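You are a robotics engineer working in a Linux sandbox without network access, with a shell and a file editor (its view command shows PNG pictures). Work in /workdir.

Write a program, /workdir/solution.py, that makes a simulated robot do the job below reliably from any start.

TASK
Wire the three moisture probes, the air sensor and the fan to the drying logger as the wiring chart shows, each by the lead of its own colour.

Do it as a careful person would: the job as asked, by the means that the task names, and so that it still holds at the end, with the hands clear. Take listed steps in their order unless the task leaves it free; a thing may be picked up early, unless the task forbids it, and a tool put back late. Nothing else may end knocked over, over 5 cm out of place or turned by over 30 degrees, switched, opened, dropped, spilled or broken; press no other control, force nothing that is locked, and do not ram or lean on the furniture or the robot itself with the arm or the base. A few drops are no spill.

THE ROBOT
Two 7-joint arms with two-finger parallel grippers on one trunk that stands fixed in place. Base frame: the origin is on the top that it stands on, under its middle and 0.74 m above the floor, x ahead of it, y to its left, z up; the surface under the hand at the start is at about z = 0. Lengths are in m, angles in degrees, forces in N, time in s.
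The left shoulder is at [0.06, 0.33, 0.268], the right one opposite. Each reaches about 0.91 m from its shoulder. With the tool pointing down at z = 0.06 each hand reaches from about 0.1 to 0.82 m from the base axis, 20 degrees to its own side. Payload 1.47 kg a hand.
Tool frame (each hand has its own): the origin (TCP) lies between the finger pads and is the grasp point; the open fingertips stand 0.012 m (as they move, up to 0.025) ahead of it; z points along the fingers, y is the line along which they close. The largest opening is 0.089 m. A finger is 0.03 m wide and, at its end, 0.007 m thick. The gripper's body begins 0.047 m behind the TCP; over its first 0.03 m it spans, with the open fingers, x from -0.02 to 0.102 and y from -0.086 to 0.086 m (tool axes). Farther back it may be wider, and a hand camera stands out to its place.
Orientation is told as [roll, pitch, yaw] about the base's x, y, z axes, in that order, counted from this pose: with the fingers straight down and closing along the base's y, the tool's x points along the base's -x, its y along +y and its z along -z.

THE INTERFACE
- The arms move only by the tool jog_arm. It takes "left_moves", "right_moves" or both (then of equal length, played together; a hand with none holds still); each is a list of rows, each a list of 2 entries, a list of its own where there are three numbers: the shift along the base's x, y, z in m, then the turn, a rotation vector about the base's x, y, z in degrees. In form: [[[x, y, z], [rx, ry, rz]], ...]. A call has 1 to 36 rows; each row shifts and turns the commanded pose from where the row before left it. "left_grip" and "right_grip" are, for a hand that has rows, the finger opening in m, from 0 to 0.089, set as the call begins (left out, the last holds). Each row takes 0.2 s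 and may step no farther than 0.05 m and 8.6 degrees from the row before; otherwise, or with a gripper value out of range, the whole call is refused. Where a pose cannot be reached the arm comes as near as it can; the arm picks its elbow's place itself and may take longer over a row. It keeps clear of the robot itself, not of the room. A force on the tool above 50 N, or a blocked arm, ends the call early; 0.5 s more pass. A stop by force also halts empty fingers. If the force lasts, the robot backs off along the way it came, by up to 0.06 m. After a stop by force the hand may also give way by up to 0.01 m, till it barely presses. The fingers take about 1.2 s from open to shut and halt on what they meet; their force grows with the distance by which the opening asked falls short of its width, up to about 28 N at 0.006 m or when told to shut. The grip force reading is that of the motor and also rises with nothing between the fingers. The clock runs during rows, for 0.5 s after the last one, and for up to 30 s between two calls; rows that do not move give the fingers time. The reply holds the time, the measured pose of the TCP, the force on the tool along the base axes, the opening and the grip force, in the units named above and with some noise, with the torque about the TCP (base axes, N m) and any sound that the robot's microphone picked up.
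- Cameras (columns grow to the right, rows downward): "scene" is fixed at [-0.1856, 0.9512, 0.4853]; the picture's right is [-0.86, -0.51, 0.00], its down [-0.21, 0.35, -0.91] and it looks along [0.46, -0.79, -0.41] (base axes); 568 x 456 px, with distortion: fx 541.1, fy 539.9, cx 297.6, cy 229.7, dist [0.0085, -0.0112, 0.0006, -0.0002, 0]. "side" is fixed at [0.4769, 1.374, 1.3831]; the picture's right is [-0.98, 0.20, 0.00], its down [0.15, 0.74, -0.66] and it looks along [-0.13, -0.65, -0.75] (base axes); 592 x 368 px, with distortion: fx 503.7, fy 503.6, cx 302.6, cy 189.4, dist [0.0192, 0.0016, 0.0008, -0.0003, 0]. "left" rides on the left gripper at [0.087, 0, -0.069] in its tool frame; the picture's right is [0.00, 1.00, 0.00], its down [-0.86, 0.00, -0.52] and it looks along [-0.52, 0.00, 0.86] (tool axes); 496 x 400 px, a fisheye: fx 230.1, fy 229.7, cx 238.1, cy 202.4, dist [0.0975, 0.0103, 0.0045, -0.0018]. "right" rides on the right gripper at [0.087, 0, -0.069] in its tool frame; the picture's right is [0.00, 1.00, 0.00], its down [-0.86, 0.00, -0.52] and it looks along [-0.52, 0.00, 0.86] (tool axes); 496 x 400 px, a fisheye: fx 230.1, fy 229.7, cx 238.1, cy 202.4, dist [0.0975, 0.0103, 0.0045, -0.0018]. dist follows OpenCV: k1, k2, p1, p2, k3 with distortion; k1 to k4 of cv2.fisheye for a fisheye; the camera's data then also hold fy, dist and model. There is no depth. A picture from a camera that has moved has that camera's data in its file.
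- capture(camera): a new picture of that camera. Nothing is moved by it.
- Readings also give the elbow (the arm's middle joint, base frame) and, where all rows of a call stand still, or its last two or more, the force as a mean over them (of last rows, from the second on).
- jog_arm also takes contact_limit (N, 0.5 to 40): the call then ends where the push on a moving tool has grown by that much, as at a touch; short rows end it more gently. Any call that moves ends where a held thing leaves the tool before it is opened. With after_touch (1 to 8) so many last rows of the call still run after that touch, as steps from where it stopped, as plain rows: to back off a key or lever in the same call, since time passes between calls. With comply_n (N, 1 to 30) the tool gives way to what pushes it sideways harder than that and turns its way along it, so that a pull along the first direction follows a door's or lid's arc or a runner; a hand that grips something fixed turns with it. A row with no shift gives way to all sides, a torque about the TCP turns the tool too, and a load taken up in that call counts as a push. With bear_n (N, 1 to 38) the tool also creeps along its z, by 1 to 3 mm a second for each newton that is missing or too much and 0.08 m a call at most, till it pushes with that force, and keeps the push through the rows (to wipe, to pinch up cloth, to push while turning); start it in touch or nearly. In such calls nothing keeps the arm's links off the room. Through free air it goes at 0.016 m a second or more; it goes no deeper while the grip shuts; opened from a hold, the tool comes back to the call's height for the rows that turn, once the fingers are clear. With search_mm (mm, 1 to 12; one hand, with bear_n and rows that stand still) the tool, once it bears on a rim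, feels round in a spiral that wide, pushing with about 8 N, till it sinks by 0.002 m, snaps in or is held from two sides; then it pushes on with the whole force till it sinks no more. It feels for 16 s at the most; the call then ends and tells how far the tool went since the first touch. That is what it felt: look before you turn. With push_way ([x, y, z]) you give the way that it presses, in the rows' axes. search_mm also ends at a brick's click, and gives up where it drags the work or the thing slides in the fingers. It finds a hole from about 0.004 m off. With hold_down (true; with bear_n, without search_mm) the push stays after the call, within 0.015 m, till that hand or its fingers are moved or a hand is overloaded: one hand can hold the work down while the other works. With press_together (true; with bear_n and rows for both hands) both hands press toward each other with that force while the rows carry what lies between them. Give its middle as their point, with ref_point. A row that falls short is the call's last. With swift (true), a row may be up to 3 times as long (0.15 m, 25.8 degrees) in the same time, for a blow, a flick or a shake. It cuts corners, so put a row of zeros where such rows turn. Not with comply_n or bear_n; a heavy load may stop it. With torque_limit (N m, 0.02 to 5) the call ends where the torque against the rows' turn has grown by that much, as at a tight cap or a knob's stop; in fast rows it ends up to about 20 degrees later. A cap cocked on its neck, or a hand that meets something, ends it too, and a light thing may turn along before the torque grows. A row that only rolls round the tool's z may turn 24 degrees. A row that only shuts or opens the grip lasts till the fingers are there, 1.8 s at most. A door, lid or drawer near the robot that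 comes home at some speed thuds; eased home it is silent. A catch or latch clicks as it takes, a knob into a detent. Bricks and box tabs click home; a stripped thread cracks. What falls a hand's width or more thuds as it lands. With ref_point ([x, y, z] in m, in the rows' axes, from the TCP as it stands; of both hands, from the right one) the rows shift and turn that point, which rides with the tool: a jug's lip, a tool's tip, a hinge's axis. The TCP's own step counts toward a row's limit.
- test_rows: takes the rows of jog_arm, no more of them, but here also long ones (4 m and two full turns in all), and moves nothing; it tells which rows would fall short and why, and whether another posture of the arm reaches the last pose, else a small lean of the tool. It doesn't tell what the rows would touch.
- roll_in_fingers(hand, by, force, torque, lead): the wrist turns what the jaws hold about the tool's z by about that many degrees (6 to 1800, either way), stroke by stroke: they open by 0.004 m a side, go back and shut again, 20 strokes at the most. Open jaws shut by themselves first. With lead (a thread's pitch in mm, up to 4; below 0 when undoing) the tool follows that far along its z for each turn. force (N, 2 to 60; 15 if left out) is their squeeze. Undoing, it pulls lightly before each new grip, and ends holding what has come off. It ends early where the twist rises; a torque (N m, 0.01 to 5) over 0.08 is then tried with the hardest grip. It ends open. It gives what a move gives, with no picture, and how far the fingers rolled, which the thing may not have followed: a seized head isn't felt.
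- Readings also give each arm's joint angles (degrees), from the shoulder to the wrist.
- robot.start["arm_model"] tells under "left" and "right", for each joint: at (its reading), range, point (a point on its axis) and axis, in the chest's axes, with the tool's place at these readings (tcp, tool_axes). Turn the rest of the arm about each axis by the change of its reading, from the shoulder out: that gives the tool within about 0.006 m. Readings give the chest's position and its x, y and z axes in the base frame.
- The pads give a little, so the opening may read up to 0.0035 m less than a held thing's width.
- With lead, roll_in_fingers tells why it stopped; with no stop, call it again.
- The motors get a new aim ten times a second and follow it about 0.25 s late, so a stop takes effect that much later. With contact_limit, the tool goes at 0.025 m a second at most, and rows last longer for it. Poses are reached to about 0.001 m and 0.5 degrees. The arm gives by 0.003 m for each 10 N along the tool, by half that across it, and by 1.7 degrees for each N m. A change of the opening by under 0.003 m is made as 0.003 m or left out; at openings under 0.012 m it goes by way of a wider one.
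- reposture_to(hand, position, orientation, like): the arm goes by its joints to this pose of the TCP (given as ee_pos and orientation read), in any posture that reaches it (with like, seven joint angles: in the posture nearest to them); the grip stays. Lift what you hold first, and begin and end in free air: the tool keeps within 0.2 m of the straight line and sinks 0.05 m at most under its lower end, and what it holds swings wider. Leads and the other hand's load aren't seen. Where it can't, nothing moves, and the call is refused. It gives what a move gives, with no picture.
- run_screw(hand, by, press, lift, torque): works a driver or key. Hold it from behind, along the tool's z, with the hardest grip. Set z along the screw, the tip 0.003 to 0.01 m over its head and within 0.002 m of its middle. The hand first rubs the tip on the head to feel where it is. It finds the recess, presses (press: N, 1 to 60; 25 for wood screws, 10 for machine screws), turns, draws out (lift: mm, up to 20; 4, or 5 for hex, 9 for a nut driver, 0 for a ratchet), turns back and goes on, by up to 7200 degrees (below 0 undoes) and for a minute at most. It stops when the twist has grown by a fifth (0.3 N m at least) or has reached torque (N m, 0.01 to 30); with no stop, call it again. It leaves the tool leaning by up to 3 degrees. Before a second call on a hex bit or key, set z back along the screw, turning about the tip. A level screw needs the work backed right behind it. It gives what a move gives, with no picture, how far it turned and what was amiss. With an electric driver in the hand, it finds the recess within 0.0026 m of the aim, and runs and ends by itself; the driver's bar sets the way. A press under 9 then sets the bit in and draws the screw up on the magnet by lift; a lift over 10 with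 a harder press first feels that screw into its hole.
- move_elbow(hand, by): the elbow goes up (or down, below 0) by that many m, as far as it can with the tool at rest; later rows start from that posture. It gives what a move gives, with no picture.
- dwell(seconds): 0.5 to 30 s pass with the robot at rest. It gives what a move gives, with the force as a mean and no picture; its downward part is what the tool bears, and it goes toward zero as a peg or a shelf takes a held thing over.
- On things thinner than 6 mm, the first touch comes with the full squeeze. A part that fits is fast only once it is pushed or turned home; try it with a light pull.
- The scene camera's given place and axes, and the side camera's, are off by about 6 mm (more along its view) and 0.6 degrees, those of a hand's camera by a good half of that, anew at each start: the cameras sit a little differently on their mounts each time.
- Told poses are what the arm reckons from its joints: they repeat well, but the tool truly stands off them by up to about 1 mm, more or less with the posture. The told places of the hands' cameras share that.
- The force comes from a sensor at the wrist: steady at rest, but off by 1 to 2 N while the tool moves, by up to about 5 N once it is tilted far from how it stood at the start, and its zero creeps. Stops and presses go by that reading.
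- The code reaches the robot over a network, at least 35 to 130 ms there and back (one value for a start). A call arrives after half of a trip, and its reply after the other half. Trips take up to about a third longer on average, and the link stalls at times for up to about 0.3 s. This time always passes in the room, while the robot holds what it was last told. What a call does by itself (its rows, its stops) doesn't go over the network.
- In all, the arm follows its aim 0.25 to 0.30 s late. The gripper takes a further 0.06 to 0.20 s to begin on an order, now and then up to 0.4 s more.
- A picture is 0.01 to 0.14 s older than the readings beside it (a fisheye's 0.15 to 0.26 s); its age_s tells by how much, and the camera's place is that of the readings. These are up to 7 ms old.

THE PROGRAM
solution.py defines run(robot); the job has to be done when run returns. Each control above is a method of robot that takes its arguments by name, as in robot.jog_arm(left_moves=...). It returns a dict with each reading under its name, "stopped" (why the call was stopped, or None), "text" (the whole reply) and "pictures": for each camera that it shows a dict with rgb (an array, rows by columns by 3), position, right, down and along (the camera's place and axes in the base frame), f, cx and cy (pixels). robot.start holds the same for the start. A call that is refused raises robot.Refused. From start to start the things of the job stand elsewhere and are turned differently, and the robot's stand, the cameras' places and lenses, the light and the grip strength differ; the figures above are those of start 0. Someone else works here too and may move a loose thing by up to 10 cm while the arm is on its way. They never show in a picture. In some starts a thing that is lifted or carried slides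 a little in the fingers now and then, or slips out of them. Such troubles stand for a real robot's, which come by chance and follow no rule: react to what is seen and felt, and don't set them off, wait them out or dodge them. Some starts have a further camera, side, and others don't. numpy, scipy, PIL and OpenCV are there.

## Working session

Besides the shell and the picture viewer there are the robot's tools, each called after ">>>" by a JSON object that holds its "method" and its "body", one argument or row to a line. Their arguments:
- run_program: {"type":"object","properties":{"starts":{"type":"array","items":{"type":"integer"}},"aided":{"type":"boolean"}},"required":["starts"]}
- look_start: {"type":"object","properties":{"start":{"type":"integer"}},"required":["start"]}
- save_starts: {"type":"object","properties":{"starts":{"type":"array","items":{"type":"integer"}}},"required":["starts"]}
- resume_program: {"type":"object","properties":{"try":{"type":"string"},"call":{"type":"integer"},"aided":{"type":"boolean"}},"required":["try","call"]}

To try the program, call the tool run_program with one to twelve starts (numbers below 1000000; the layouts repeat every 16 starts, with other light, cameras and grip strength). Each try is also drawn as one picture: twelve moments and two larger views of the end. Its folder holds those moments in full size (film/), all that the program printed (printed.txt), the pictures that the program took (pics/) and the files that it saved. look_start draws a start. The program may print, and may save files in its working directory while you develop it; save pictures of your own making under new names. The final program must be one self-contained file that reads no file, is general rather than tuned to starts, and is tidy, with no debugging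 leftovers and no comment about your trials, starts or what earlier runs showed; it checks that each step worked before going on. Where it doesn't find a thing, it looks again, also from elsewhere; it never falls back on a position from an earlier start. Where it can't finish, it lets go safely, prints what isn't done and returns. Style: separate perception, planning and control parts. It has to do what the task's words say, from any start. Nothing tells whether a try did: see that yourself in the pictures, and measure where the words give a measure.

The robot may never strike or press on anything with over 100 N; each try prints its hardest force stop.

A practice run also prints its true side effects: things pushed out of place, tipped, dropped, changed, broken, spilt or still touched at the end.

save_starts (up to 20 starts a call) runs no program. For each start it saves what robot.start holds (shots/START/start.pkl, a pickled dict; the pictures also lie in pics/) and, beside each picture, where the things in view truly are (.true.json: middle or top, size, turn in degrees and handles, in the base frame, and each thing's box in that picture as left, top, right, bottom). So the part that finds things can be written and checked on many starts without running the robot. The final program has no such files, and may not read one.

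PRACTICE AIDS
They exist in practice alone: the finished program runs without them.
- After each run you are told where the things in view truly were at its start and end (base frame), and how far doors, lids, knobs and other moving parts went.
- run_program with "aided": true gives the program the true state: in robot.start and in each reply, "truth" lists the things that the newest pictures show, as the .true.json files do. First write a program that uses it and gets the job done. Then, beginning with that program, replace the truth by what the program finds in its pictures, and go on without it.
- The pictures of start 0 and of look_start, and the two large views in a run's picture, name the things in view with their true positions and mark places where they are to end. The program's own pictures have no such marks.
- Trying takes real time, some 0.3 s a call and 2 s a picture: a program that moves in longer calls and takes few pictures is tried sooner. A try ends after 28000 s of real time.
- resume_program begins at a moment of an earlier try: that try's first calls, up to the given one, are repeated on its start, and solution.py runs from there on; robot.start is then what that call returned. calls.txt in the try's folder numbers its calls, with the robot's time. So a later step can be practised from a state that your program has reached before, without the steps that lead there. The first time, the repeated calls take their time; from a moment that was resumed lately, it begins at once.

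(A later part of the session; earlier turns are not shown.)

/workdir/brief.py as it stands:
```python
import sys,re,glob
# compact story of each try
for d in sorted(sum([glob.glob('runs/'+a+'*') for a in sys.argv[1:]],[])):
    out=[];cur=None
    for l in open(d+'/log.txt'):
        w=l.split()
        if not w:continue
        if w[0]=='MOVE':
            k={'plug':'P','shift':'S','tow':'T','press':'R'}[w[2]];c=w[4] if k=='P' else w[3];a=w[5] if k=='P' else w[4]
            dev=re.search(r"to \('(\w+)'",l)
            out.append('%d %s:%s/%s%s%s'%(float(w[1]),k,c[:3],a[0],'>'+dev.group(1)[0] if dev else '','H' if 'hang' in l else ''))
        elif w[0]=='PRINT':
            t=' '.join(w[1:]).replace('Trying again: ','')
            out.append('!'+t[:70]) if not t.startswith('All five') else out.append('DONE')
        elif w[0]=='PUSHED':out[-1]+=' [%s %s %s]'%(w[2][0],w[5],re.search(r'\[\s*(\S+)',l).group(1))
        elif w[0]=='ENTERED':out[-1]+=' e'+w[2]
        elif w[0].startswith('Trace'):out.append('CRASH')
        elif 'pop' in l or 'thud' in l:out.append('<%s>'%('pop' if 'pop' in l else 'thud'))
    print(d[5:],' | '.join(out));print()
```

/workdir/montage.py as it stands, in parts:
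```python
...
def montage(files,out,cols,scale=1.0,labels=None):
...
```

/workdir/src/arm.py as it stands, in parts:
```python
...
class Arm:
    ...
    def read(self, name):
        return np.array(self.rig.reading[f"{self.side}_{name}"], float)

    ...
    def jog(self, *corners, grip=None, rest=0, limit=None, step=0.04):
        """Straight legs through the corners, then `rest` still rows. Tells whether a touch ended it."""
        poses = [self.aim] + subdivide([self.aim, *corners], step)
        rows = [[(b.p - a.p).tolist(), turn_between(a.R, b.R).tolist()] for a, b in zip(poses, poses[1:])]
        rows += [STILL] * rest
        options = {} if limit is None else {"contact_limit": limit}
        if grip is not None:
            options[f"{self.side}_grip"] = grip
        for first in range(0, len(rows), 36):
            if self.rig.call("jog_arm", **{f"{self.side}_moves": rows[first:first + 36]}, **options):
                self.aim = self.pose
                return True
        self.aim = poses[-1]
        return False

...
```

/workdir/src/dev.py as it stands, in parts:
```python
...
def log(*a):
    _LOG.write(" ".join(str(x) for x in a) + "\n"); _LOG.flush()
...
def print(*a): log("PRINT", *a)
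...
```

View /workdir/tmp/m.png

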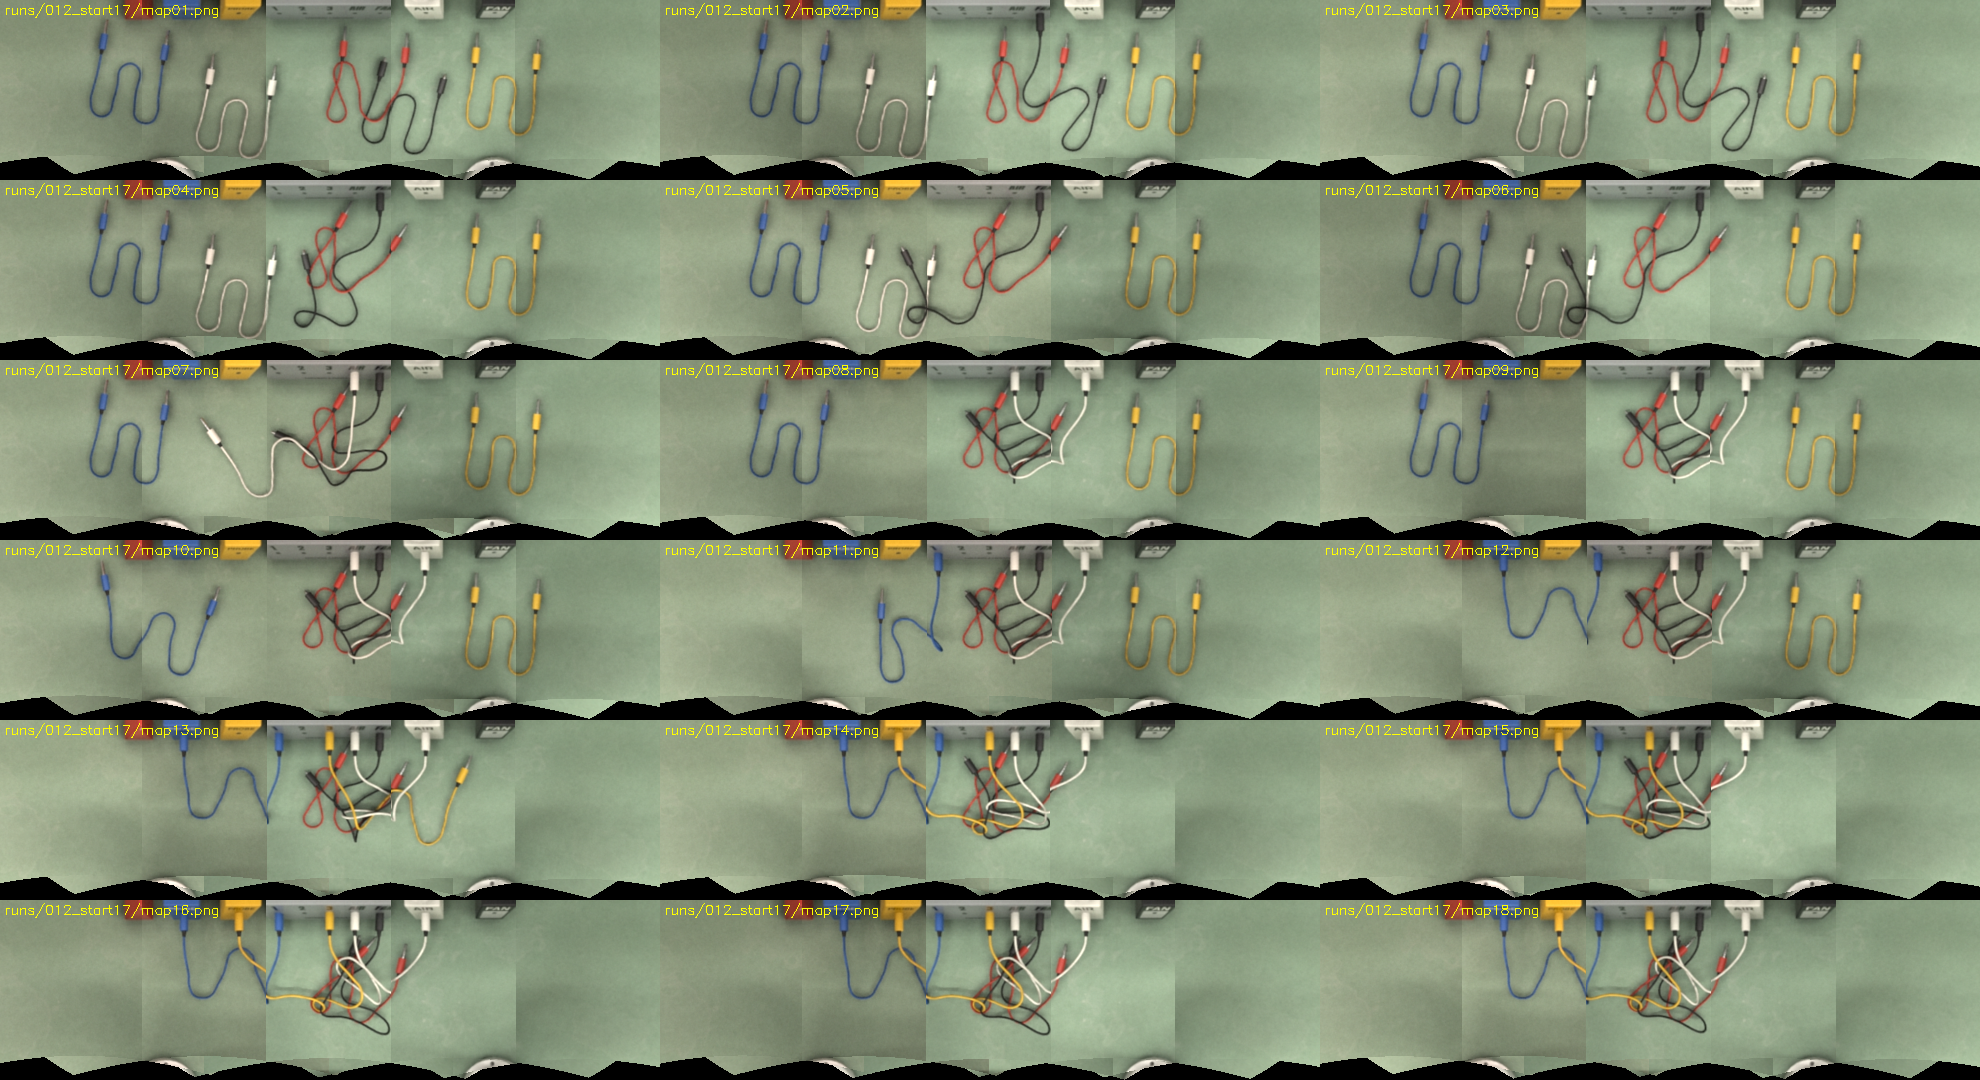

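```bash
cd /workdir && cat > ctx.py <<'EOF'
import sys,re,glob
# ctx.py run pattern before [max]
pat,n=sys.argv[2],int(sys.argv[3]);mx=int(sys.argv[4]) if len(sys.argv)>4 else 99;k=0
def sh(l):
    l=re.sub(r'\s+',' ',l);l=l.replace(', ',',').replace("'",'').replace('contact_limit','lim').replace('stopped in row','STOP').replace('the force on the tool ','')
    if '-j' not in sys.argv:l=re.sub(r'\[(-?\d+,){6}-?\d+\]','',l)
    return l[:190]
for d in sorted(glob.glob('runs/'+sys.argv[1]+'*')):
    L=open(d+'/log.txt').read().split('\n')
    for i,l in enumerate(L):
        if re.search(pat,l) and k<mx:
            k+=1;print('--',d[5:],i);print('\n'.join(sh(x) for x in L[i-n:i+1]))
EOF
python3 ctx.py 012_start17 "lies under" 3 4; python3 ctx.py 012 "fell short" 4 2 -j; python3 ctx.py 012 "REFUSED" 3 5 -j; python3 brief.py 012_start16 012_start18
```

```text
-- 012_start17 204
 jog r 298.5 [0.2575,-0.2209,0.0555] [-0.3,-21.9,-15.9] F [0.7,0.6,-2.2] w 0.0264  {lim: 3.0} ["right hand out of reach,approached as far as the arm can: row 3 (row 3: the arm would meet the
 jog r 301.4 [0.2576,-0.2202,0.0512] [-0.3,-21.9,-15.9] F [0.6,0.7,-2.2] w 0.0264  {lim: 3.0} 
 jog r 302.5 [0.2575,-0.2202,0.0522] [-0.3,-21.9,-15.9] F [0.6,0.8,-2.7] w 0.0264  
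PRINT Trying again: something lies under the fingers at the black plug.
-- 012_start17 1150
 jog r 1803.2 [0.1994,-0.1084,0.0328] [-0.1,-0.1,41.9] F [0.2,0.4,0.9] w 0.026  {lim: 3.0} 
 jog r 1804.6 [0.1996,-0.1073,0.0292] [-0.1,-0.1,41.9] F [0.1,0.4,2.1] w 0.026  {lim: 3.0} STOP 4 (right hand): changed by as much as was asked; the commanded pose now l 
 jog r 1805.7 [0.1995,-0.1074,0.0295] [-0.1,-0.1,41.9] F [0.1,0.5,1.5] w 0.026  
PRINT Trying again: something lies under the fingers at the black cable.
-- 012_start17 1196
 jog l 1864.6 [0.184,-0.0789,0.0337] [-0.3,-0.1,59.4] F [0.1,0.2,0.1] w 0.026  {lim: 3.0} 
 jog l 1866.2 [0.1841,-0.0797,0.0291] [-0.3,-0.1,59.4] F [0.1,0.0,0.7] w 0.026  {lim: 3.0} STOP 5 (left hand): changed by as much as was asked; the commanded pose now li 
 jog l 1867.2 [0.1842,-0.0797,0.0302] [-0.3,-0.1,59.4] F [0.2,0.1,0.3] w 0.026  
PRINT Trying again: something lies under the fingers at the black cable.
-- 012_start17 1372
 jog r 2082.9 [0.2767,0.0026,0.0341] [0.0,0.1,-41.2] F [0.2,0.6,1.1] w 0.026  {lim: 3.0} 
 jog r 2084.6 [0.2766,0.0029,0.0282] [0.0,0.1,-41.2] F [0.1,0.3,1.8] w 0.026  {lim: 3.0} STOP 5 (right hand): changed by as much as was asked; the commanded pose now l 
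 jog r 2085.6 [0.2767,0.0029,0.0293] [0.0,0.1,-41.2] F [0.1,0.2,1.3] w 0.026  
PRINT Trying again: something lies under the fingers at the black cable.
-- 012_start17 336
 rep r 520.0 [0.2721,0.1608,0.2204] [-0.1,-21.9,24.0] F [0.0,-0.2,-1.1] w 0.026 [65,31,17,78,149,-62,67] 
 jog r 520.8 [0.2715,0.1611,0.2072] [0.0,-21.9,24.0] F [0.0,0.1,-1.4] w 0.026 [65,32,17,80,149,-60,68] [right hand out of reach,approached as far as the arm can: row 1 (row 1: the arm would 
LOOK 48 right 520.8 [0.2715 0.1611 0.2072]
 jog r 522.5 [0.2724,0.161,0.1887] [0.0,-22.0,24.0] F [-0.3,0.2,-1.2] w 0.026 [88,33,-19,80,172,-54,53] [right hand out of reach,approached as far as the arm can: row 1 (row 1: the arm would
PRINT Trying again: the right arm fell short.
-- 012_start16 1340
 jog r 2115.6 [0.2389,0.0988,0.5496] [0.1,-45.2,-0.4] F [0.6,0.0,-0.6] w 0.0144 [51,-4,37,80,-44,98,-100] {lim: 5.0} 
 jog r 2122.4 [0.1428,0.0988,0.43] [0.0,-25.0,-0.1] F [0.8,0.0,-0.6] w 0.0144 [53,-10,35,96,-20,91,-92] {lim: 5.0} 
 jog r 2123.7 [0.1318,0.0988,0.4158] [0.1,-22.5,-0.2] F [0.5,-0.3,-0.4] w 0.0144 [53,-10,35,98,-17,90,-92] {lim: 5.0} [right hand out of reach,approached as far as the arm can: row 1 (row 1:
 REFUSED reposture_to was refused: it found no way there; nothing moved
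-- 012_start18 1109
 jog r 1708.3 [0.2573,-0.599,0.1199] [0.3,-22.1,-92.3] F [0.4,0.1,-0.3] w 0.026 [-6,-1,-27,140,144,-34,88] 
 jog r 1710.0 [0.2571,-0.5986,0.2199] [0.1,-22.0,-92.1] F [0.34,0.32,0.44] w 0.0887 [-6,-11,-27,131,149,-51,77] {right_grip: 0.089} 
 jog r 1711.3 [0.2703,-0.5981,0.3301] [0.1,-21.9,-92.1] F [0.6,0.0,0.0] w 0.0887 [-4,-12,-28,113,154,-69,68] 
 REFUSED reposture_to was refused: it found no way there; nothing moved
-- 012_start18 1571
 jog r 2417.0 [0.2505,-0.5998,0.2999] [0.1,-0.1,-29.8] F [0.21,-0.03,-0.56] w 0.0256 [-54,-29,0,132,0,77,155] {right_grip: 0.026} 
 jog r 2419.1 [0.2692,-0.6004,0.3304] [0.1,-0.1,-29.8] F [0.0,-0.1,-0.8] w 0.0256 [-54,-27,1,126,1,81,157] 
 rep r 2422.1 [0.2693,-0.259,0.3296] [0.0,0.1,90.2] F [0.4,-0.2,-0.6] w 0.0256 [-72,-83,32,134,38,121,44] 
 REFUSED reposture_to was refused: it found no way there; nothing moved
-- 012_start18 1718
MOVE 2624.4 tow white right lean 0.0 at [ 0.2031 -0.3414 0.0255] to None [ 0.2097 -0.5493 0.04 ]
 jog r 2627.3 [0.3796,-0.2991,0.24] [-0.2,15.0,0.0] F [0.33,-0.08,-0.37] w 0.0256 [-53,-27,50,130,18,85,167] {right_grip: 0.026} 
 jog r 2629.1 [0.2698,-0.2986,0.3307] [0.0,14.7,0.2] F [0.3,-0.2,0.0] w 0.0256 [-43,-49,30,131,17,107,158] 
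 REFUSED reposture_to was refused: it found no way there; nothing moved
-- 012_start23 633
 jog l 1031.2 [0.2757,0.4409,0.1195] [0.3,-0.1,-0.1] F [-0.2,-0.4,-1.4] w 0.026 [50,-16,-67,143,159,-45,-1] 
 jog l 1032.8 [0.2751,0.4404,0.2198] [0.1,0.1,0.0] F [-0.28,-0.12,-0.55] w 0.0883 [41,-27,-50,134,157,-65,4] {left_grip: 0.089} 
 jog l 1034.1 [0.2695,0.4404,0.3298] [0.1,-0.1,-0.1] F [-0.3,-0.1,-1.5] w 0.0883 [40,-30,-43,120,160,-84,4] 
 REFUSED reposture_to was refused: it found no way there; nothing moved
012_start16 166 P:bla/l>l e3.4 [T 12.1 -11.7] | 281 S:bla/r | 366 P:bla/r>b e3.2 [T 11.3 -8.9] | 466 P:whi/l>l e11.3 [F 31.2 -12.] [T 4.6 -13.6] | 629 P:whi/l>w e6.6 [F 31.6 -15.1] [T 5.0 -15.6] | 797 P:blu/l>b e10.4 [T 30.3 -10.4] | 910 S:blu/l | 990 P:blu/l>l | !the blue plug did not find its socket. | 1167 P:blu/l>l e11.4 [T 33.3 -12.] | 1314 P:red/l>l e10.9 [T 32.0 -9.1] | 1443 S:red/l | !the left hand was held up: stopped in row 3 (left hand): the force on  | 1527 S:red/r | 1612 P:red/l>r e11.1 [T 31.7 -15.7] | 1746 T:yel/r | !the right arm cannot follow the path. | 1822 T:yel/l | 1898 P:yel/r>lH | !something lies under the fingers at the yellow plug. | 1954 S:yel/r | 2030 P:yel/r>lH | !reposture_to was refused: it found no way there; nothing moved. | <thud> | 2167 S:yel/l | 2253 P:yel/l>lH e6.3 [T 31.2 -15.7] | 2461 P:yel/l>y e10.8 [T 31.4 -16.3] | DONE

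012_start18 284 P:bla/r>l e3.0 [T 10.5 -13.8] | 417 S:bla/r | !something lies under the fingers at the black plug. | 486 P:bla/r>b | !there is no room for the fingers at the black plug. | 558 P:whi/r>l e11.3 [T 30.3 -9.5] | 701 P:blu/r>b e11.0 [T 30.9 -8.9] | 831 S:blu/l | 904 P:blu/r>l e11.1 [T 31.9 -14.3] | 1061 P:yel/r>l e10.8 [T 30.4 -11.4] | 1222 P:yel/r>y e11.2 [T 31.8 -14.] | 1354 S:red/r | !there is no room for the fingers at the red plug. | 1403 S:bla/r | 1490 S:bla/r | 1590 P:bla/r>b | !the right arm cannot follow the path. | 1673 P:bla/r>b | !the right arm cannot follow the path. | !A view is left out: reposture_to was refused: it found no way there; n | 1750 S:bla/r | 1845 P:bla/r>b | !the right arm cannot follow the path. | 1928 T:bla/r | 2022 P:bla/r>b e3.6 [T 12.8 -15.8] | 2146 T:whi/r | !something lies under the fingers at the white cable. | 2226 T:whi/r | !the right hand was held up: stopped in row 3 (right hand): the force o | 2325 S:whi/r | !the right arm cannot follow the path. | 2405 S:whi/r | !reposture_to was refused: it found no way there; nothing moved. | 2469 T:whi/r | !something lies under the fingers at the white cable. | 2554 S:whi/l | !something lies under the fingers at the white plug. | 2624 T:whi/r | !reposture_to was refused: it found no way there; nothing moved. | 2672 T:red/r | 2777 P:whi/r>w | !there is no room for the fingers at the white plug. | 2855 P:red/r>lH e8.5 [T 30.4 -9.9] | 3052 P:red/l>r e10.6 [F 31.1 -9.] [F 5.4 -42.2] | 3206 R:red/l>r [F 5.6 -44.8] | 3315 P:whi/r>w e6.5 [T 33.1 -9.6] | 3449 R:red/r>r [F 5.5 -45.1] | 3565 R:red/l>r [F 5.6 -45.3] | 3660 R:red/r>r [F 5.2 -43.4] | 3772 R:red/l>r [F 5.5 -42.5] | 3865 R:red/r>r [F 5.5 -43.5] | !Not wired: the red lead(s).
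```

```bash
cd /workdir && cat runs/012*/log.txt | grep -o "would meet[^)]*)" | sort | uniq -c; cat runs/012*/log.txt | grep "out of reach" | grep -v "would meet" | sed 's/.*approached as far as the arm can//' | cut -c1-200 | sed 's/[0-9]\+/N/g' | sort | uniq -c | sort -rn | head -5;  cat runs/012*/log.txt | grep "would meet" | head -1 | cut -c150-700; cat runs/012*/log.txt | grep "would meet" | awk '{print $2,$4,$5,$6,$7,$8,$9,$16,$17,$18,$19,$20,$21,$22}' | awk '!s[$1 substr($2,1,5) substr($3,1,4)]++' | head -30
```

```text
      1 would meet the other arm; short by 0.01 m and 0.0 degrees)
      1 would meet the other arm; short by 0.02 m and 3.0 degrees)
      1 would meet the other arm; short by 0.021 m and 0.0 degrees)
      1 would meet the other arm; short by 0.028 m and 0.0 degrees)
      1 would meet the other arm; short by 0.028 m and 4.0 degrees)
      1 would meet the other arm; short by 0.03 m and 0.0 degrees)
      1 would meet the other arm; short by 0.035 m and 2.0 degrees)
      1 would meet the robot's body; short by 0.017 m and 0.0 degrees)
      1 would meet the robot's body; short by 0.019 m and 0.0 degrees)
      1 would meet the robot's body; short by 0.034 m and 2.0 degrees)
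      1 : row N (row N: joint N at its end (N is at the shoulder); short by N.N m and N.N degrees)']
ight hand out of reach, approached as far as the arm can: row 1 (row 1: the arm would meet the other arm; short by 0.02 m and 3.0 degrees)']
r [0.1318, 0.0988, 0.4158] [0.1, -22.5, -0.2] [53, -10, 35, 98, -17, 90, -92]
r [0.0825, 0.0696, 0.558] [-0.2, -30.9, -0.2] [60, 2, 50, 64, -36, 121, -87]
r [0.2575, -0.2209, 0.0555] [-0.3, -21.9, -15.9] [-32, -35, 66, 163, -139, -23, 13]
r [0.2715, 0.1611, 0.2072] [0.0, -21.9, 24.0] [65, 32, 17, 80, 149, -60, 68]
l [0.2753, 0.2302, 0.0783] [-0.2, -0.1, 0.1] [-15, -44, 50, 171, 44, 50, 174]
l [0.2969, -0.2003, 0.2295] [0.2, -20.1, 17.9] [68, 22, 7, 90, -24, 71, -80]
l [0.2218, -0.1399, 0.5415] [-0.1, -43.8, 0.1] [83, 6, 11, 70, -46, 102, -98]
```

```bash
cd /workdir && python3 ctx.py 012_start18 "PUSHED red False \(42" 26 1 | cut -c1-150; grep -c snap runs/012_start18/log.txt
```

```text
-- 012_start18 2037
 jog l 3127.1 [0.3197,0.0806,0.064] [0.1,0.3,0.2] F [-0.46,-1.07,0.9] w 0.0097  {left_grip: 0.0095} 
 jog l 3132.4 [0.3536,0.0805,0.064] [0.1,0.5,0.1] F [-3.3,-1.5,1.5] w 0.0097  {lim: 4.0} 
 jog l 3133.7 [0.3536,0.0805,0.0639] [0.1,0.5,0.1] F [-3.29,-1.46,1.61] w 0.0097  
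 jog l 3135.1 [0.3537,0.0807,0.0641] [0.1,0.7,-0.1] F [-5.32,-2.46,1.2] w 0.0097  
 jog l 3136.7 [0.3536,0.0805,0.0637] [0.2,0.2,-0.1] F [-9.98,-0.57,3.63] w 0.0097  
 jog l 3138.1 [0.3537,0.0807,0.0639] [0.2,0.3,-0.2] F [-9.74,-2.21,1.44] w 0.0097  
 jog l 3139.6 [0.3551,0.0801,0.0638] [0.1,0.3,0.0] F [-11.45,-1.03,2.28] w 0.0097  
 jog l 3141.1 [0.3552,0.0801,0.0639] [0.1,0.6,-0.1] F [-15.33,-0.71,4.18] w 0.0097  
 jog l 3142.6 [0.3552,0.0802,0.064] [0.2,0.6,-0.1] F [-14.57,-1.34,1.89] w 0.0097  
 jog l 3144.0 [0.3553,0.0803,0.064] [0.2,0.8,-0.2] F [-17.2,-1.64,2.79] w 0.0097  
 jog l 3145.5 [0.3552,0.0802,0.0641] [0.0,0.4,0.3] F [-15.91,-1.06,1.34] w 0.0097  
 jog l 3147.0 [0.3552,0.0803,0.064] [0.1,0.3,-0.4] F [-22.09,-0.87,5.1] w 0.0097  
 jog l 3148.5 [0.3553,0.0803,0.0643] [-0.1,0.5,0.0] F [-19.29,-1.05,1.08] w 0.0097  
 jog l 3149.9 [0.3553,0.0805,0.0643] [0.0,0.7,-0.1] F [-21.76,-1.41,1.77] w 0.0097  
 jog l 3151.4 [0.3554,0.0805,0.0643] [0.1,0.9,-0.2] F [-26.34,-0.69,3.74] w 0.0097  
 jog l 3152.9 [0.3552,0.0803,0.0642] [0.3,0.2,0.0] F [-26.71,-1.47,3.25] w 0.0097  
 jog l 3154.4 [0.3553,0.0806,0.0643] [0.0,0.5,-0.3] F [-25.82,-2.28,1.37] w 0.0097  
 jog l 3155.9 [0.3554,0.0804,0.0643] [0.2,0.8,-0.2] F [-29.92,-1.12,3.49] w 0.0097  
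 jog l 3157.4 [0.3554,0.0805,0.0643] [0.2,0.7,-0.1] F [-29.16,-1.81,1.1] w 0.0097  
 jog l 3158.8 [0.3553,0.0805,0.0642] [0.0,0.5,-0.1] F [-33.87,-0.95,3.35] w 0.0097  
 jog l 3160.3 [0.3553,0.0805,0.0643] [0.0,0.5,-0.2] F [-32.94,-1.67,1.08] w 0.0097  
 jog l 3161.8 [0.3554,0.0805,0.0643] [0.1,0.8,-0.2] F [-37.02,-0.92,3.12] w 0.0097  
 jog l 3163.3 [0.3553,0.0802,0.0643] [0.5,0.5,0.2] F [-36.83,0.09,3.01] w 0.0097  
 jog l 3164.8 [0.3553,0.0807,0.0642] [-0.3,0.3,-0.3] F [-35.17,-2.09,0.11] w 0.0097  
 jog l 3166.2 [0.3553,0.0805,0.0642] [0.1,0.3,-0.1] F [-39.13,-2.01,1.83] w 0.0097  
 jog l 3167.7 [0.3554,0.0804,0.0643] [0.3,0.5,-0.1] F [-42.63,-0.03,4.21] w 0.0097  
PUSHED red False (42.0,0.007) 5.4 [-42.2 1. 3.3]
10
```

```bash
cd /workdir && python3 ctx.py 012_start18 "PUSHED red False \(42" 34 1 | head -9| cut -c1-150;  python3 ctx.py 012_start17 "blue plug did not" 12 1 | cut -c1-170; grep -n "thud" runs/012*/log.txt | cut -c1-330; sed -n '/MOVE 990/,/PRINT/p' runs/012_start16/log.txt | grep -E "TAKEN|CLOSE|stopped" | cut -c1-100 | head -16
```

```text
-- 012_start18 2037
 jog l 3114.3 [0.3769,0.0799,0.064] [0.1,0.1,0.1] F [-9.67,-2.04,-0.84] w 0.0144  
 jog l 3115.7 [0.3773,0.08,0.0637] [0.1,0.0,0.2] F [-9.63,-1.81,0.58] w 0.0144  
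 jog l 3117.3 [0.3793,0.0798,0.0637] [0.1,-0.1,0.3] F [-9.9,-0.8,1.79] w 0.0144  
 jog l 3118.8 [0.3811,0.0801,0.0638] [0.1,0.2,-0.1] F [-9.22,-0.51,0.64] w 0.0144  
PUSHED red False (24.0,0.031) 31.1 [-9. 0.4 -0.1]
 jog l 3119.8 [0.3814,0.0802,0.0639] [0.1,0.3,-0.3] F [-0.6,-3.6,-1.3] w 0.0144  [heard: snap]
 jog l 3121.7 [0.3808,0.0808,0.0647] [0.1,0.3,0.2] F [-0.33,-1.33,0.62] w 0.0256  {left_grip: 0.026} 
 jog l 3124.8 [0.3199,0.0806,0.0642] [0.1,0.3,0.2] F [-0.5,-0.9,0.7] w 0.0256  {lim: 4.0} 
-- 012_start17 627
 jog l 981.5 [0.3458,0.2862,0.0608] [-0.1,-0.4,0.2] F [0.38,0.44,-0.31] w 0.0144  {lim: 4.0} 
 jog l 984.0 [0.3526,0.2856,0.0601] [-0.1,-0.4,-0.3] F [-0.6,0.2,-0.3] w 0.0144  {lim: 4.0} STOP 10 (left hand): changed by as much as was asked; the commanded pose now l
 jog l 984.8 [0.3478,0.286,0.0608] [-0.1,-0.4,-0.3] F [0.2,0.5,-0.2] w 0.0144  
 jog l 986.3 [0.3456,0.2889,0.0626] [-0.1,0.0,0.3] F [0.22,0.46,-0.22] w 0.0144  {lim: 4.0} 
 jog l 989.0 [0.3531,0.2889,0.0623] [-0.1,0.3,0.2] F [-0.5,0.7,0.0] w 0.0144  {lim: 4.0} STOP 11 (left hand): changed by as much as was asked; the commanded pose now l 
 jog l 989.8 [0.3478,0.2883,0.0627] [-0.2,-0.3,0.2] F [0.2,0.5,-0.3] w 0.0144  
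 jog l 991.5 [0.3456,0.2841,0.0623] [-0.2,-0.2,0.2] F [0.24,0.58,-0.27] w 0.0144  {lim: 4.0} 
 jog l 994.4 [0.3541,0.2842,0.0628] [-0.2,-0.2,0.2] F [-0.1,1.0,0.3] w 0.0144  {lim: 4.0} STOP 11 (left hand): changed by as much as was asked; the commanded pose now l 
 jog l 995.2 [0.3491,0.2836,0.0627] [-0.2,-0.2,0.2] F [0.2,0.6,-0.3] w 0.0144  
 jog l 997.0 [0.3453,0.2859,0.0697] [0.3,-0.3,-0.3] F [0.15,0.48,-0.29] w 0.0144  {lim: 4.0} 
 jog l 999.8 [0.3529,0.2862,0.0688] [0.3,-0.3,-0.3] F [-0.3,0.5,-0.2] w 0.0144  {lim: 4.0} STOP 11 (left hand): changed by as much as was asked; the commanded pose now l 
 jog l 1000.6 [0.3477,0.2857,0.0696] [0.3,-0.3,-0.3] F [0.3,0.6,-0.4] w 0.0144  
PRINT Trying again: the blue plug did not find its socket.
runs/012_start16/log.txt:1346:    jog r 2129.5 [0.0826, 0.0696, 0.5579] [-0.2, -30.9, -0.2] F [0.74, -0.25, -0.39] w 0.0256 [60, 2, 50, 64, -36, 121, -87] {'right_grip': 0.026}  ['heard: thud']
runs/012_start17/log.txt:632:    jog l 1013.4 [0.2751, 0.2295, 0.1293] [-0.1, 0.0, 0.1] F [0.18, 0.38, -0.19] w 0.0256 [-22, -59, 49, 166, 44, 69, 170] {'left_grip': 0.026}  ['heard: thud']
runs/012_start24/log.txt:1334:    jog l 2069.1 [0.4432, -0.0804, 0.2508] [-0.1, -37.2, -0.2] F [-0.09, -0.94, -0.46] w 0.026 [62, 4, -6, 118, -45, 44, -96] {'left_grip': 0.026}  ['heard: thud']
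CLOSE blue [0.2791 0.6193 0.0073] 2.0 1.01 0
    jog l 1015.2 [0.2755, 0.62, 0.0251] [0.0, 0.0, 2.1] F [0.5, 0.0, 0.3] w 0.0256 [-85, 6, 31, 152,
TAKEN 0.1 0.014
    jog l 1047.3 [0.3557, 0.288, 0.0637] [0.1, 0.0, 0.1] F [0.0, 0.0, 0.2] w 0.014 [-54, -31, 69, 16
    jog l 1053.5 [0.3548, 0.2871, 0.0653] [-0.3, 0.4, 0.0] F [-0.7, 0.7, -1.4] w 0.014 [-53, -31, 69
    jog l 1058.9 [0.3543, 0.287, 0.0628] [0.0, -0.4, -0.1] F [-0.3, 0.1, 0.1] w 0.014 [-53, -31, 69,
    jog l 1064.8 [0.3557, 0.289, 0.0637] [0.1, 0.1, -0.1] F [0.2, -0.5, 0.0] w 0.014 [-54, -31, 69, 
    jog l 1070.5 [0.3538, 0.2857, 0.0637] [0.1, 0.1, 0.0] F [-0.4, 0.3, -0.3] w 0.014 [-53, -31, 69,
    jog l 1076.0 [0.3534, 0.2865, 0.0675] [0.0, -0.1, 0.0] F [-0.5, -0.2, -0.4] w 0.014 [-52, -32, 6
    jog l 1082.1 [0.3548, 0.2893, 0.0659] [0.0, 0.2, -0.5] F [0.3, -0.4, -1.2] w 0.014 [-53, -31, 68
    jog l 1087.6 [0.3534, 0.2845, 0.0663] [-0.2, -0.2, 0.0] F [-0.2, -0.3, -0.5] w 0.014 [-51, -32, 
    jog l 1093.2 [0.3533, 0.2881, 0.0601] [-0.2, -0.2, 0.1] F [-0.4, -0.1, -0.4] w 0.014 [-53, -30, 
    jog l 1098.5 [0.3539, 0.2884, 0.062] [0.5, 0.0, 0.0] F [-0.2, -0.2, 0.3] w 0.014 [-53, -30, 69, 
    jog l 1104.0 [0.3537, 0.286, 0.0614] [0.0, 0.3, -0.5] F [-0.5, -0.2, -0.5] w 0.014 [-53, -30, 69
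    jog l 1109.9 [0.3535, 0.2867, 0.0696] [-0.2, -0.2, 0.0] F [-0.5, -0.3, -0.5] w 0.014 [-51, -32, 
```

```bash
cd /workdir && cat > prof.py <<'EOF'
import sys,re,glob,numpy as np
col=sys.argv[2];mx=int(sys.argv[3]);k=0
for d in sorted(glob.glob('runs/'+sys.argv[1]+'*')):
    L=open(d+'/log.txt').read().split('\n')
    for i,l in enumerate(L):
        if l.startswith('ENTERED '+col) and k<mx:
            k+=1
            def P(l):
                a=re.findall(r'\[([^\]]*)\]',l);return [np.array(eval('['+x+']')) for x in a[:3]]
            e=float(l.split()[2]);x0=P(L[i-1])[0][0]-e/1000;o=[]
            for m in L[i+1:]:
                if m.startswith('PUSHED'):o.append(m.split()[2]);break
                if not m.startswith('    jog'):continue
                p,a,f=P(m);o.append('%.1f:%.0f%s'%((p[0]-x0)*1000,-f[0],'' if np.hypot(f[1],f[2])<2.5 else '(%.0f,%.0f)'%(f[1],f[2])))
            print(d[-2:],*o)
EOF
python3 prof.py 012 black 12; python3 prof.py 012 red 5;  sed -n '/MOVE 341/,/MOVE 467/p' runs/012_start23/log.txt | grep -E "TAKEN|CLOSE|PROT|MOVE" | cut -c1-200; grep PROT runs/012*/log.txt | awk '{print $2,$4}' | sort -k1,1 -k2,2n | awk '{a[$1]=a[$1]" "$2} END{for(k in a){n=split(a[k],v," ");print k,n,v[1],v[2],v[int(n*0.1)+1],v[int(n/2)],v[int(n*0.9)],v[n-1],v[n]}}'
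```

```text
16 3.5:2 4.0:4 6.1:6(2,2) 6.0:5 6.5:8 7.5:10 7.4:8 8.0:12 10.5:11 12.1:12 True
16 3.2:3 3.6:4 5.5:5 5.5:5 6.5:7 7.4:9 7.5:8 9.2:9 11.3:9 True
17 3.3:1 4.6:4 5.8:6(-2,2) 5.8:5 6.8:8 7.8:9 7.8:8 9.9:9 10.1:8 True
17 4.0:0 5.2:2 5.7:7 5.7:5 7.1:7 8.0:10 8.0:8 8.5:14(-1,3) 8.5:13 8.5:11(2,-2) 8.5:12(-0,-3) 8.5:13 8.8:15 8.9:14 11.4:13 True
18 3.2:2 3.5:7(-1,3) 3.5:4 5.0:6 5.0:5 5.1:6 5.3:6(2,2) 5.1:4(-2,-3) 5.2:6 5.2:6 5.3:5 5.3:6 5.4:3(0,-3) 5.4:6 5.2:6 6.0:9(1,3) 6.1:8 6.1:11 6.6:13 8.5:14 8.5:14 8.8:10 8.9:12 10.5:14 True
18 3.7:1 4.6:3 5.2:5 6.3:7 6.8:9 7.3:11 7.9:15 7.9:13 8.6:17 8.4:16 8.7:19 12.8:15 True
23 3.4:2 4.7:3 5.3:6 5.3:5 6.0:8 7.1:9 7.2:9 7.3:8 9.1:10(2,3) 9.1:7 9.1:8 10.3:10 True
23 2.6:4 3.2:6 3.3:10 4.8:7 5.2:9 6.0:12 6.4:14 7.1:16 7.6:19 8.9:19 10.4:20 12.8:20(1,-3) False
24 3.6:0 5.2:1 6.3:4 6.4:3 7.3:6 7.3:5 7.8:8 9.8:9 11.1:9 False
24 3.2:3 3.7:4 4.7:7 4.7:7 5.6:8 5.9:9 6.5:13(1,2) 6.6:12 6.8:15 6.9:14 7.1:16 8.3:20 8.4:19 11.9:15(-1,-2) True
16 10.9:0 10.9:-0 12.5:1 13.7:2 16.3:3 18.2:3 19.8:3 21.0:5 21.7:7 21.7:6 22.2:9 24.5:9 26.7:8 28.9:9 29.0:7 30.5:8 32.0:9 True
16 11.1:-0 11.1:-0 11.9:2 12.7:6 12.8:4 13.3:7 16.3:6 18.3:5 19.6:7 20.1:10 20.2:10 20.4:12 21.0:16 21.1:15 21.5:18 21.7:20 26.1:17 27.3:15 27.9:15 30.4:15 31.7:15 True
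17 11.7:0 11.7:-0 12.8:2 13.7:6(-1,2) 13.7:4 14.3:8(-1,3) 14.3:5 16.3:6 18.4:6 20.2:7 20.2:5 20.5:9 21.0:12(-1,3) 21.1:12 21.3:13 21.9:16(-0,3) 22.0:16(-0,2) 22.1:15 22.1:17 22.4:21(-1,3) 22.7:20 27.0:17 27.3:17 29.2:17 30.4:17 32.4:17 True
17 11.3:1(-2,1) 12.0:2 12.6:3 14.2:6(2,3) 14.5:4 15.9:5 17.9:5 19.7:5 20.6:8 20.6:6 21.3:12(0,4) 21.4:12 21.4:7(-0,-4) 21.4:9 21.7:13(1,3) 21.8:13(1,2) 21.8:12 23.3:14 24.3:13 27.2:14 29.4:14 31.2:14 True
18 8.0:-1 10.3:0 11.1:2 11.5:2 12.5:4 13.0:5 15.6:3 18.6:4 19.3:6 20.0:8 20.0:8 20.9:10 21.2:13 21.2:11 23.8:13 25.7:10 26.2:10 28.2:10 30.4:10 True
MOVE 341.2 plug in black right lean 22.0 at [ 0.2563 -0.0105  0.0298] to ('black', array([ 0.4002, -0.1203,  0.0447]))  [ 0.3435 -0.1203  0.0672]
CLOSE black [ 0.27   -0.0097  0.0073] 2.0 0.87 0
TAKEN 0.3 0.0143
PROT black logger 29.9
PROT black black 32.8
MOVE 467.3 press black right lean 22.0 at [ 0.3335 -0.1203  0.0672] to ('black', array([ 0.4002, -0.1203,  0.0447]))  [ 0.3335 -0.1203  0.0672]
red 112 26.9 26.9 27.9 28.9 29.8 29.9 29.9
yellow 181 26.9 26.9 27.9 29.8 29.9 30.9 30.9
white 181 25.9 26.9 27.8 28.9 29.9 30.0 30.0
black 228 None 25.9 26.9 28.9 30.9 32.9 32.9
blue 205 26.9 26.9 27.9 28.9 29.9 30.8 30.9
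```

```bash
cd /workdir && cat > closeups.py <<'EOF'
import sys,re,glob,cv2,numpy as np,montage
# close-up crops of the grasps whose story matches a pattern
ims=[];lab=[]
for d in sorted(glob.glob('runs/'+sys.argv[1]+'*')):
    pics=[f for f in sorted(glob.glob(d+'/pics/*.png'),key=lambda f:int(f.split('/')[-1].split('_')[0])) if '/000_' not in f]
    T=open(d+'/log.txt').read()
    for blk in T.split('\nMOVE ')[1:]:
        blk=blk.split('\nSURVEY')[0]
        m=re.search(r'LOOK (\d+) .*\n(?:.*\n)*?CLOSE (\w+) \[.*\] (\S+) (\S+) (\d)',blk)
        if not m:continue
        kind=blk.split()[1];why=re.search(r'PRINT Trying again: (.*)',blk);why=why.group(1) if why else 'ok'
        s='%s %s %s c%s %s'%(kind,m.group(2),m.group(4),m.group(5),why)
        if re.search(sys.argv[2],s):
            im=cv2.imread(pics[int(m.group(1))-1]);ims.append(np.clip(im[70:250,150:330]*1.3,0,255).astype(np.uint8));lab.append(d[-2:]+' '+blk.split()[0].split('.')[0]+' '+s[:2]+' '+m.group(2)[:3]+m.group(4)+' c'+m.group(5)+' '+why.replace('there is ','').replace('something ','')[:7])
print(len(ims));montage.montage(ims[:40],'tmp/m.png',8,1.35,lab)
EOF
python3 closeups.py 012 "shift|room|under|not where"; python3 ctx.py 012 "held up" 1 5 | cut -c1-130; for d in runs/012*; do awk '/^TAKEN/{f=1} /^ENTERED|^PRINT|^SURVEY|^LOOK/{f=0} f&&/grip.: 0.026/{f=0} f&&/ rep /{n++} END{printf "%d ",n}' $d/log.txt; done; cat runs/012*/log.txt | grep "would meet" | sed -E 's/^ *jog (.) [0-9.]+ (\[[^]]*\]) (\[[^]]*\]).*w [0-9.]+ (\[[^]]*\]).*would meet ([^;]*);.*/\1 \2 \3 \4 \5/' | awk '!s[$1 substr($2,1,5) substr($3,1,4)]++'
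```

```text
41
-- 012_start16 927
 jog l 1474.8 [0.2987,0.136,0.0938] [-0.1,0.4,-0.1] F [1.9,1.2,-2.7] w 0.0152  {lim: 5.0} STOP 3 (left hand): changed by as much a
PRINT Trying again: the left hand was held up: STOP 3 (left hand): changed by as much as was asked; the commanded pose now lies on
-- 012_start17 1048
 jog r 1664.4 [0.2831,-0.179,0.1188] [0.4,0.0,-8.0] F [4.3,0.0,-2.1] w 0.0144  {lim: 5.0} STOP 3 (right hand): changed by as much 
PRINT Trying again: the right hand was held up: STOP 3 (right hand): changed by as much as was asked; the commanded pose now lies 
-- 012_start18 1467
 jog r 2266.0 [0.294,-0.3265,0.25] [0.0,-0.1,64.6] F [1.1,0.1,-3.2] w 0.0029  {lim: 4.0} STOP 3 (right hand): changed by as much a
PRINT Trying again: the right hand was held up: STOP 3 (right hand): changed by as much as was asked; the commanded pose now lies 
-- 012_start24 934
 jog l 1488.0 [0.273,0.0276,0.1183] [0.1,-0.2,2.6] F [1.3,2.2,-1.6] w 0.0137  {lim: 5.0} STOP 1 (left hand): changed by as much as
PRINT Trying again: the left hand was held up: STOP 1 (left hand): changed by as much as was asked; the commanded pose now lies on
3 3 1 1 2 r [0.1318, 0.0988, 0.4158] [0.1, -22.5, -0.2] [53, -10, 35, 98, -17, 90, -92] the other arm
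r [0.0825, 0.0696, 0.558] [-0.2, -30.9, -0.2] [60, 2, 50, 64, -36, 121, -87] the robot's body
r [0.2575, -0.2209, 0.0555] [-0.3, -21.9, -15.9] [-32, -35, 66, 163, -139, -23, 13] the robot's body
r [0.2715, 0.1611, 0.2072] [0.0, -21.9, 24.0] [65, 32, 17, 80, 149, -60, 68] the other arm
l [0.2753, 0.2302, 0.0783] [-0.2, -0.1, 0.1] [-15, -44, 50, 171, 44, 50, 174] the robot's body
l [0.2969, -0.2003, 0.2295] [0.2, -20.1, 17.9] [68, 22, 7, 90, -24, 71, -80] the other arm
l [0.2218, -0.1399, 0.5415] [-0.1, -43.8, 0.1] [83, 6, 11, 70, -46, 102, -98] the other arm
```

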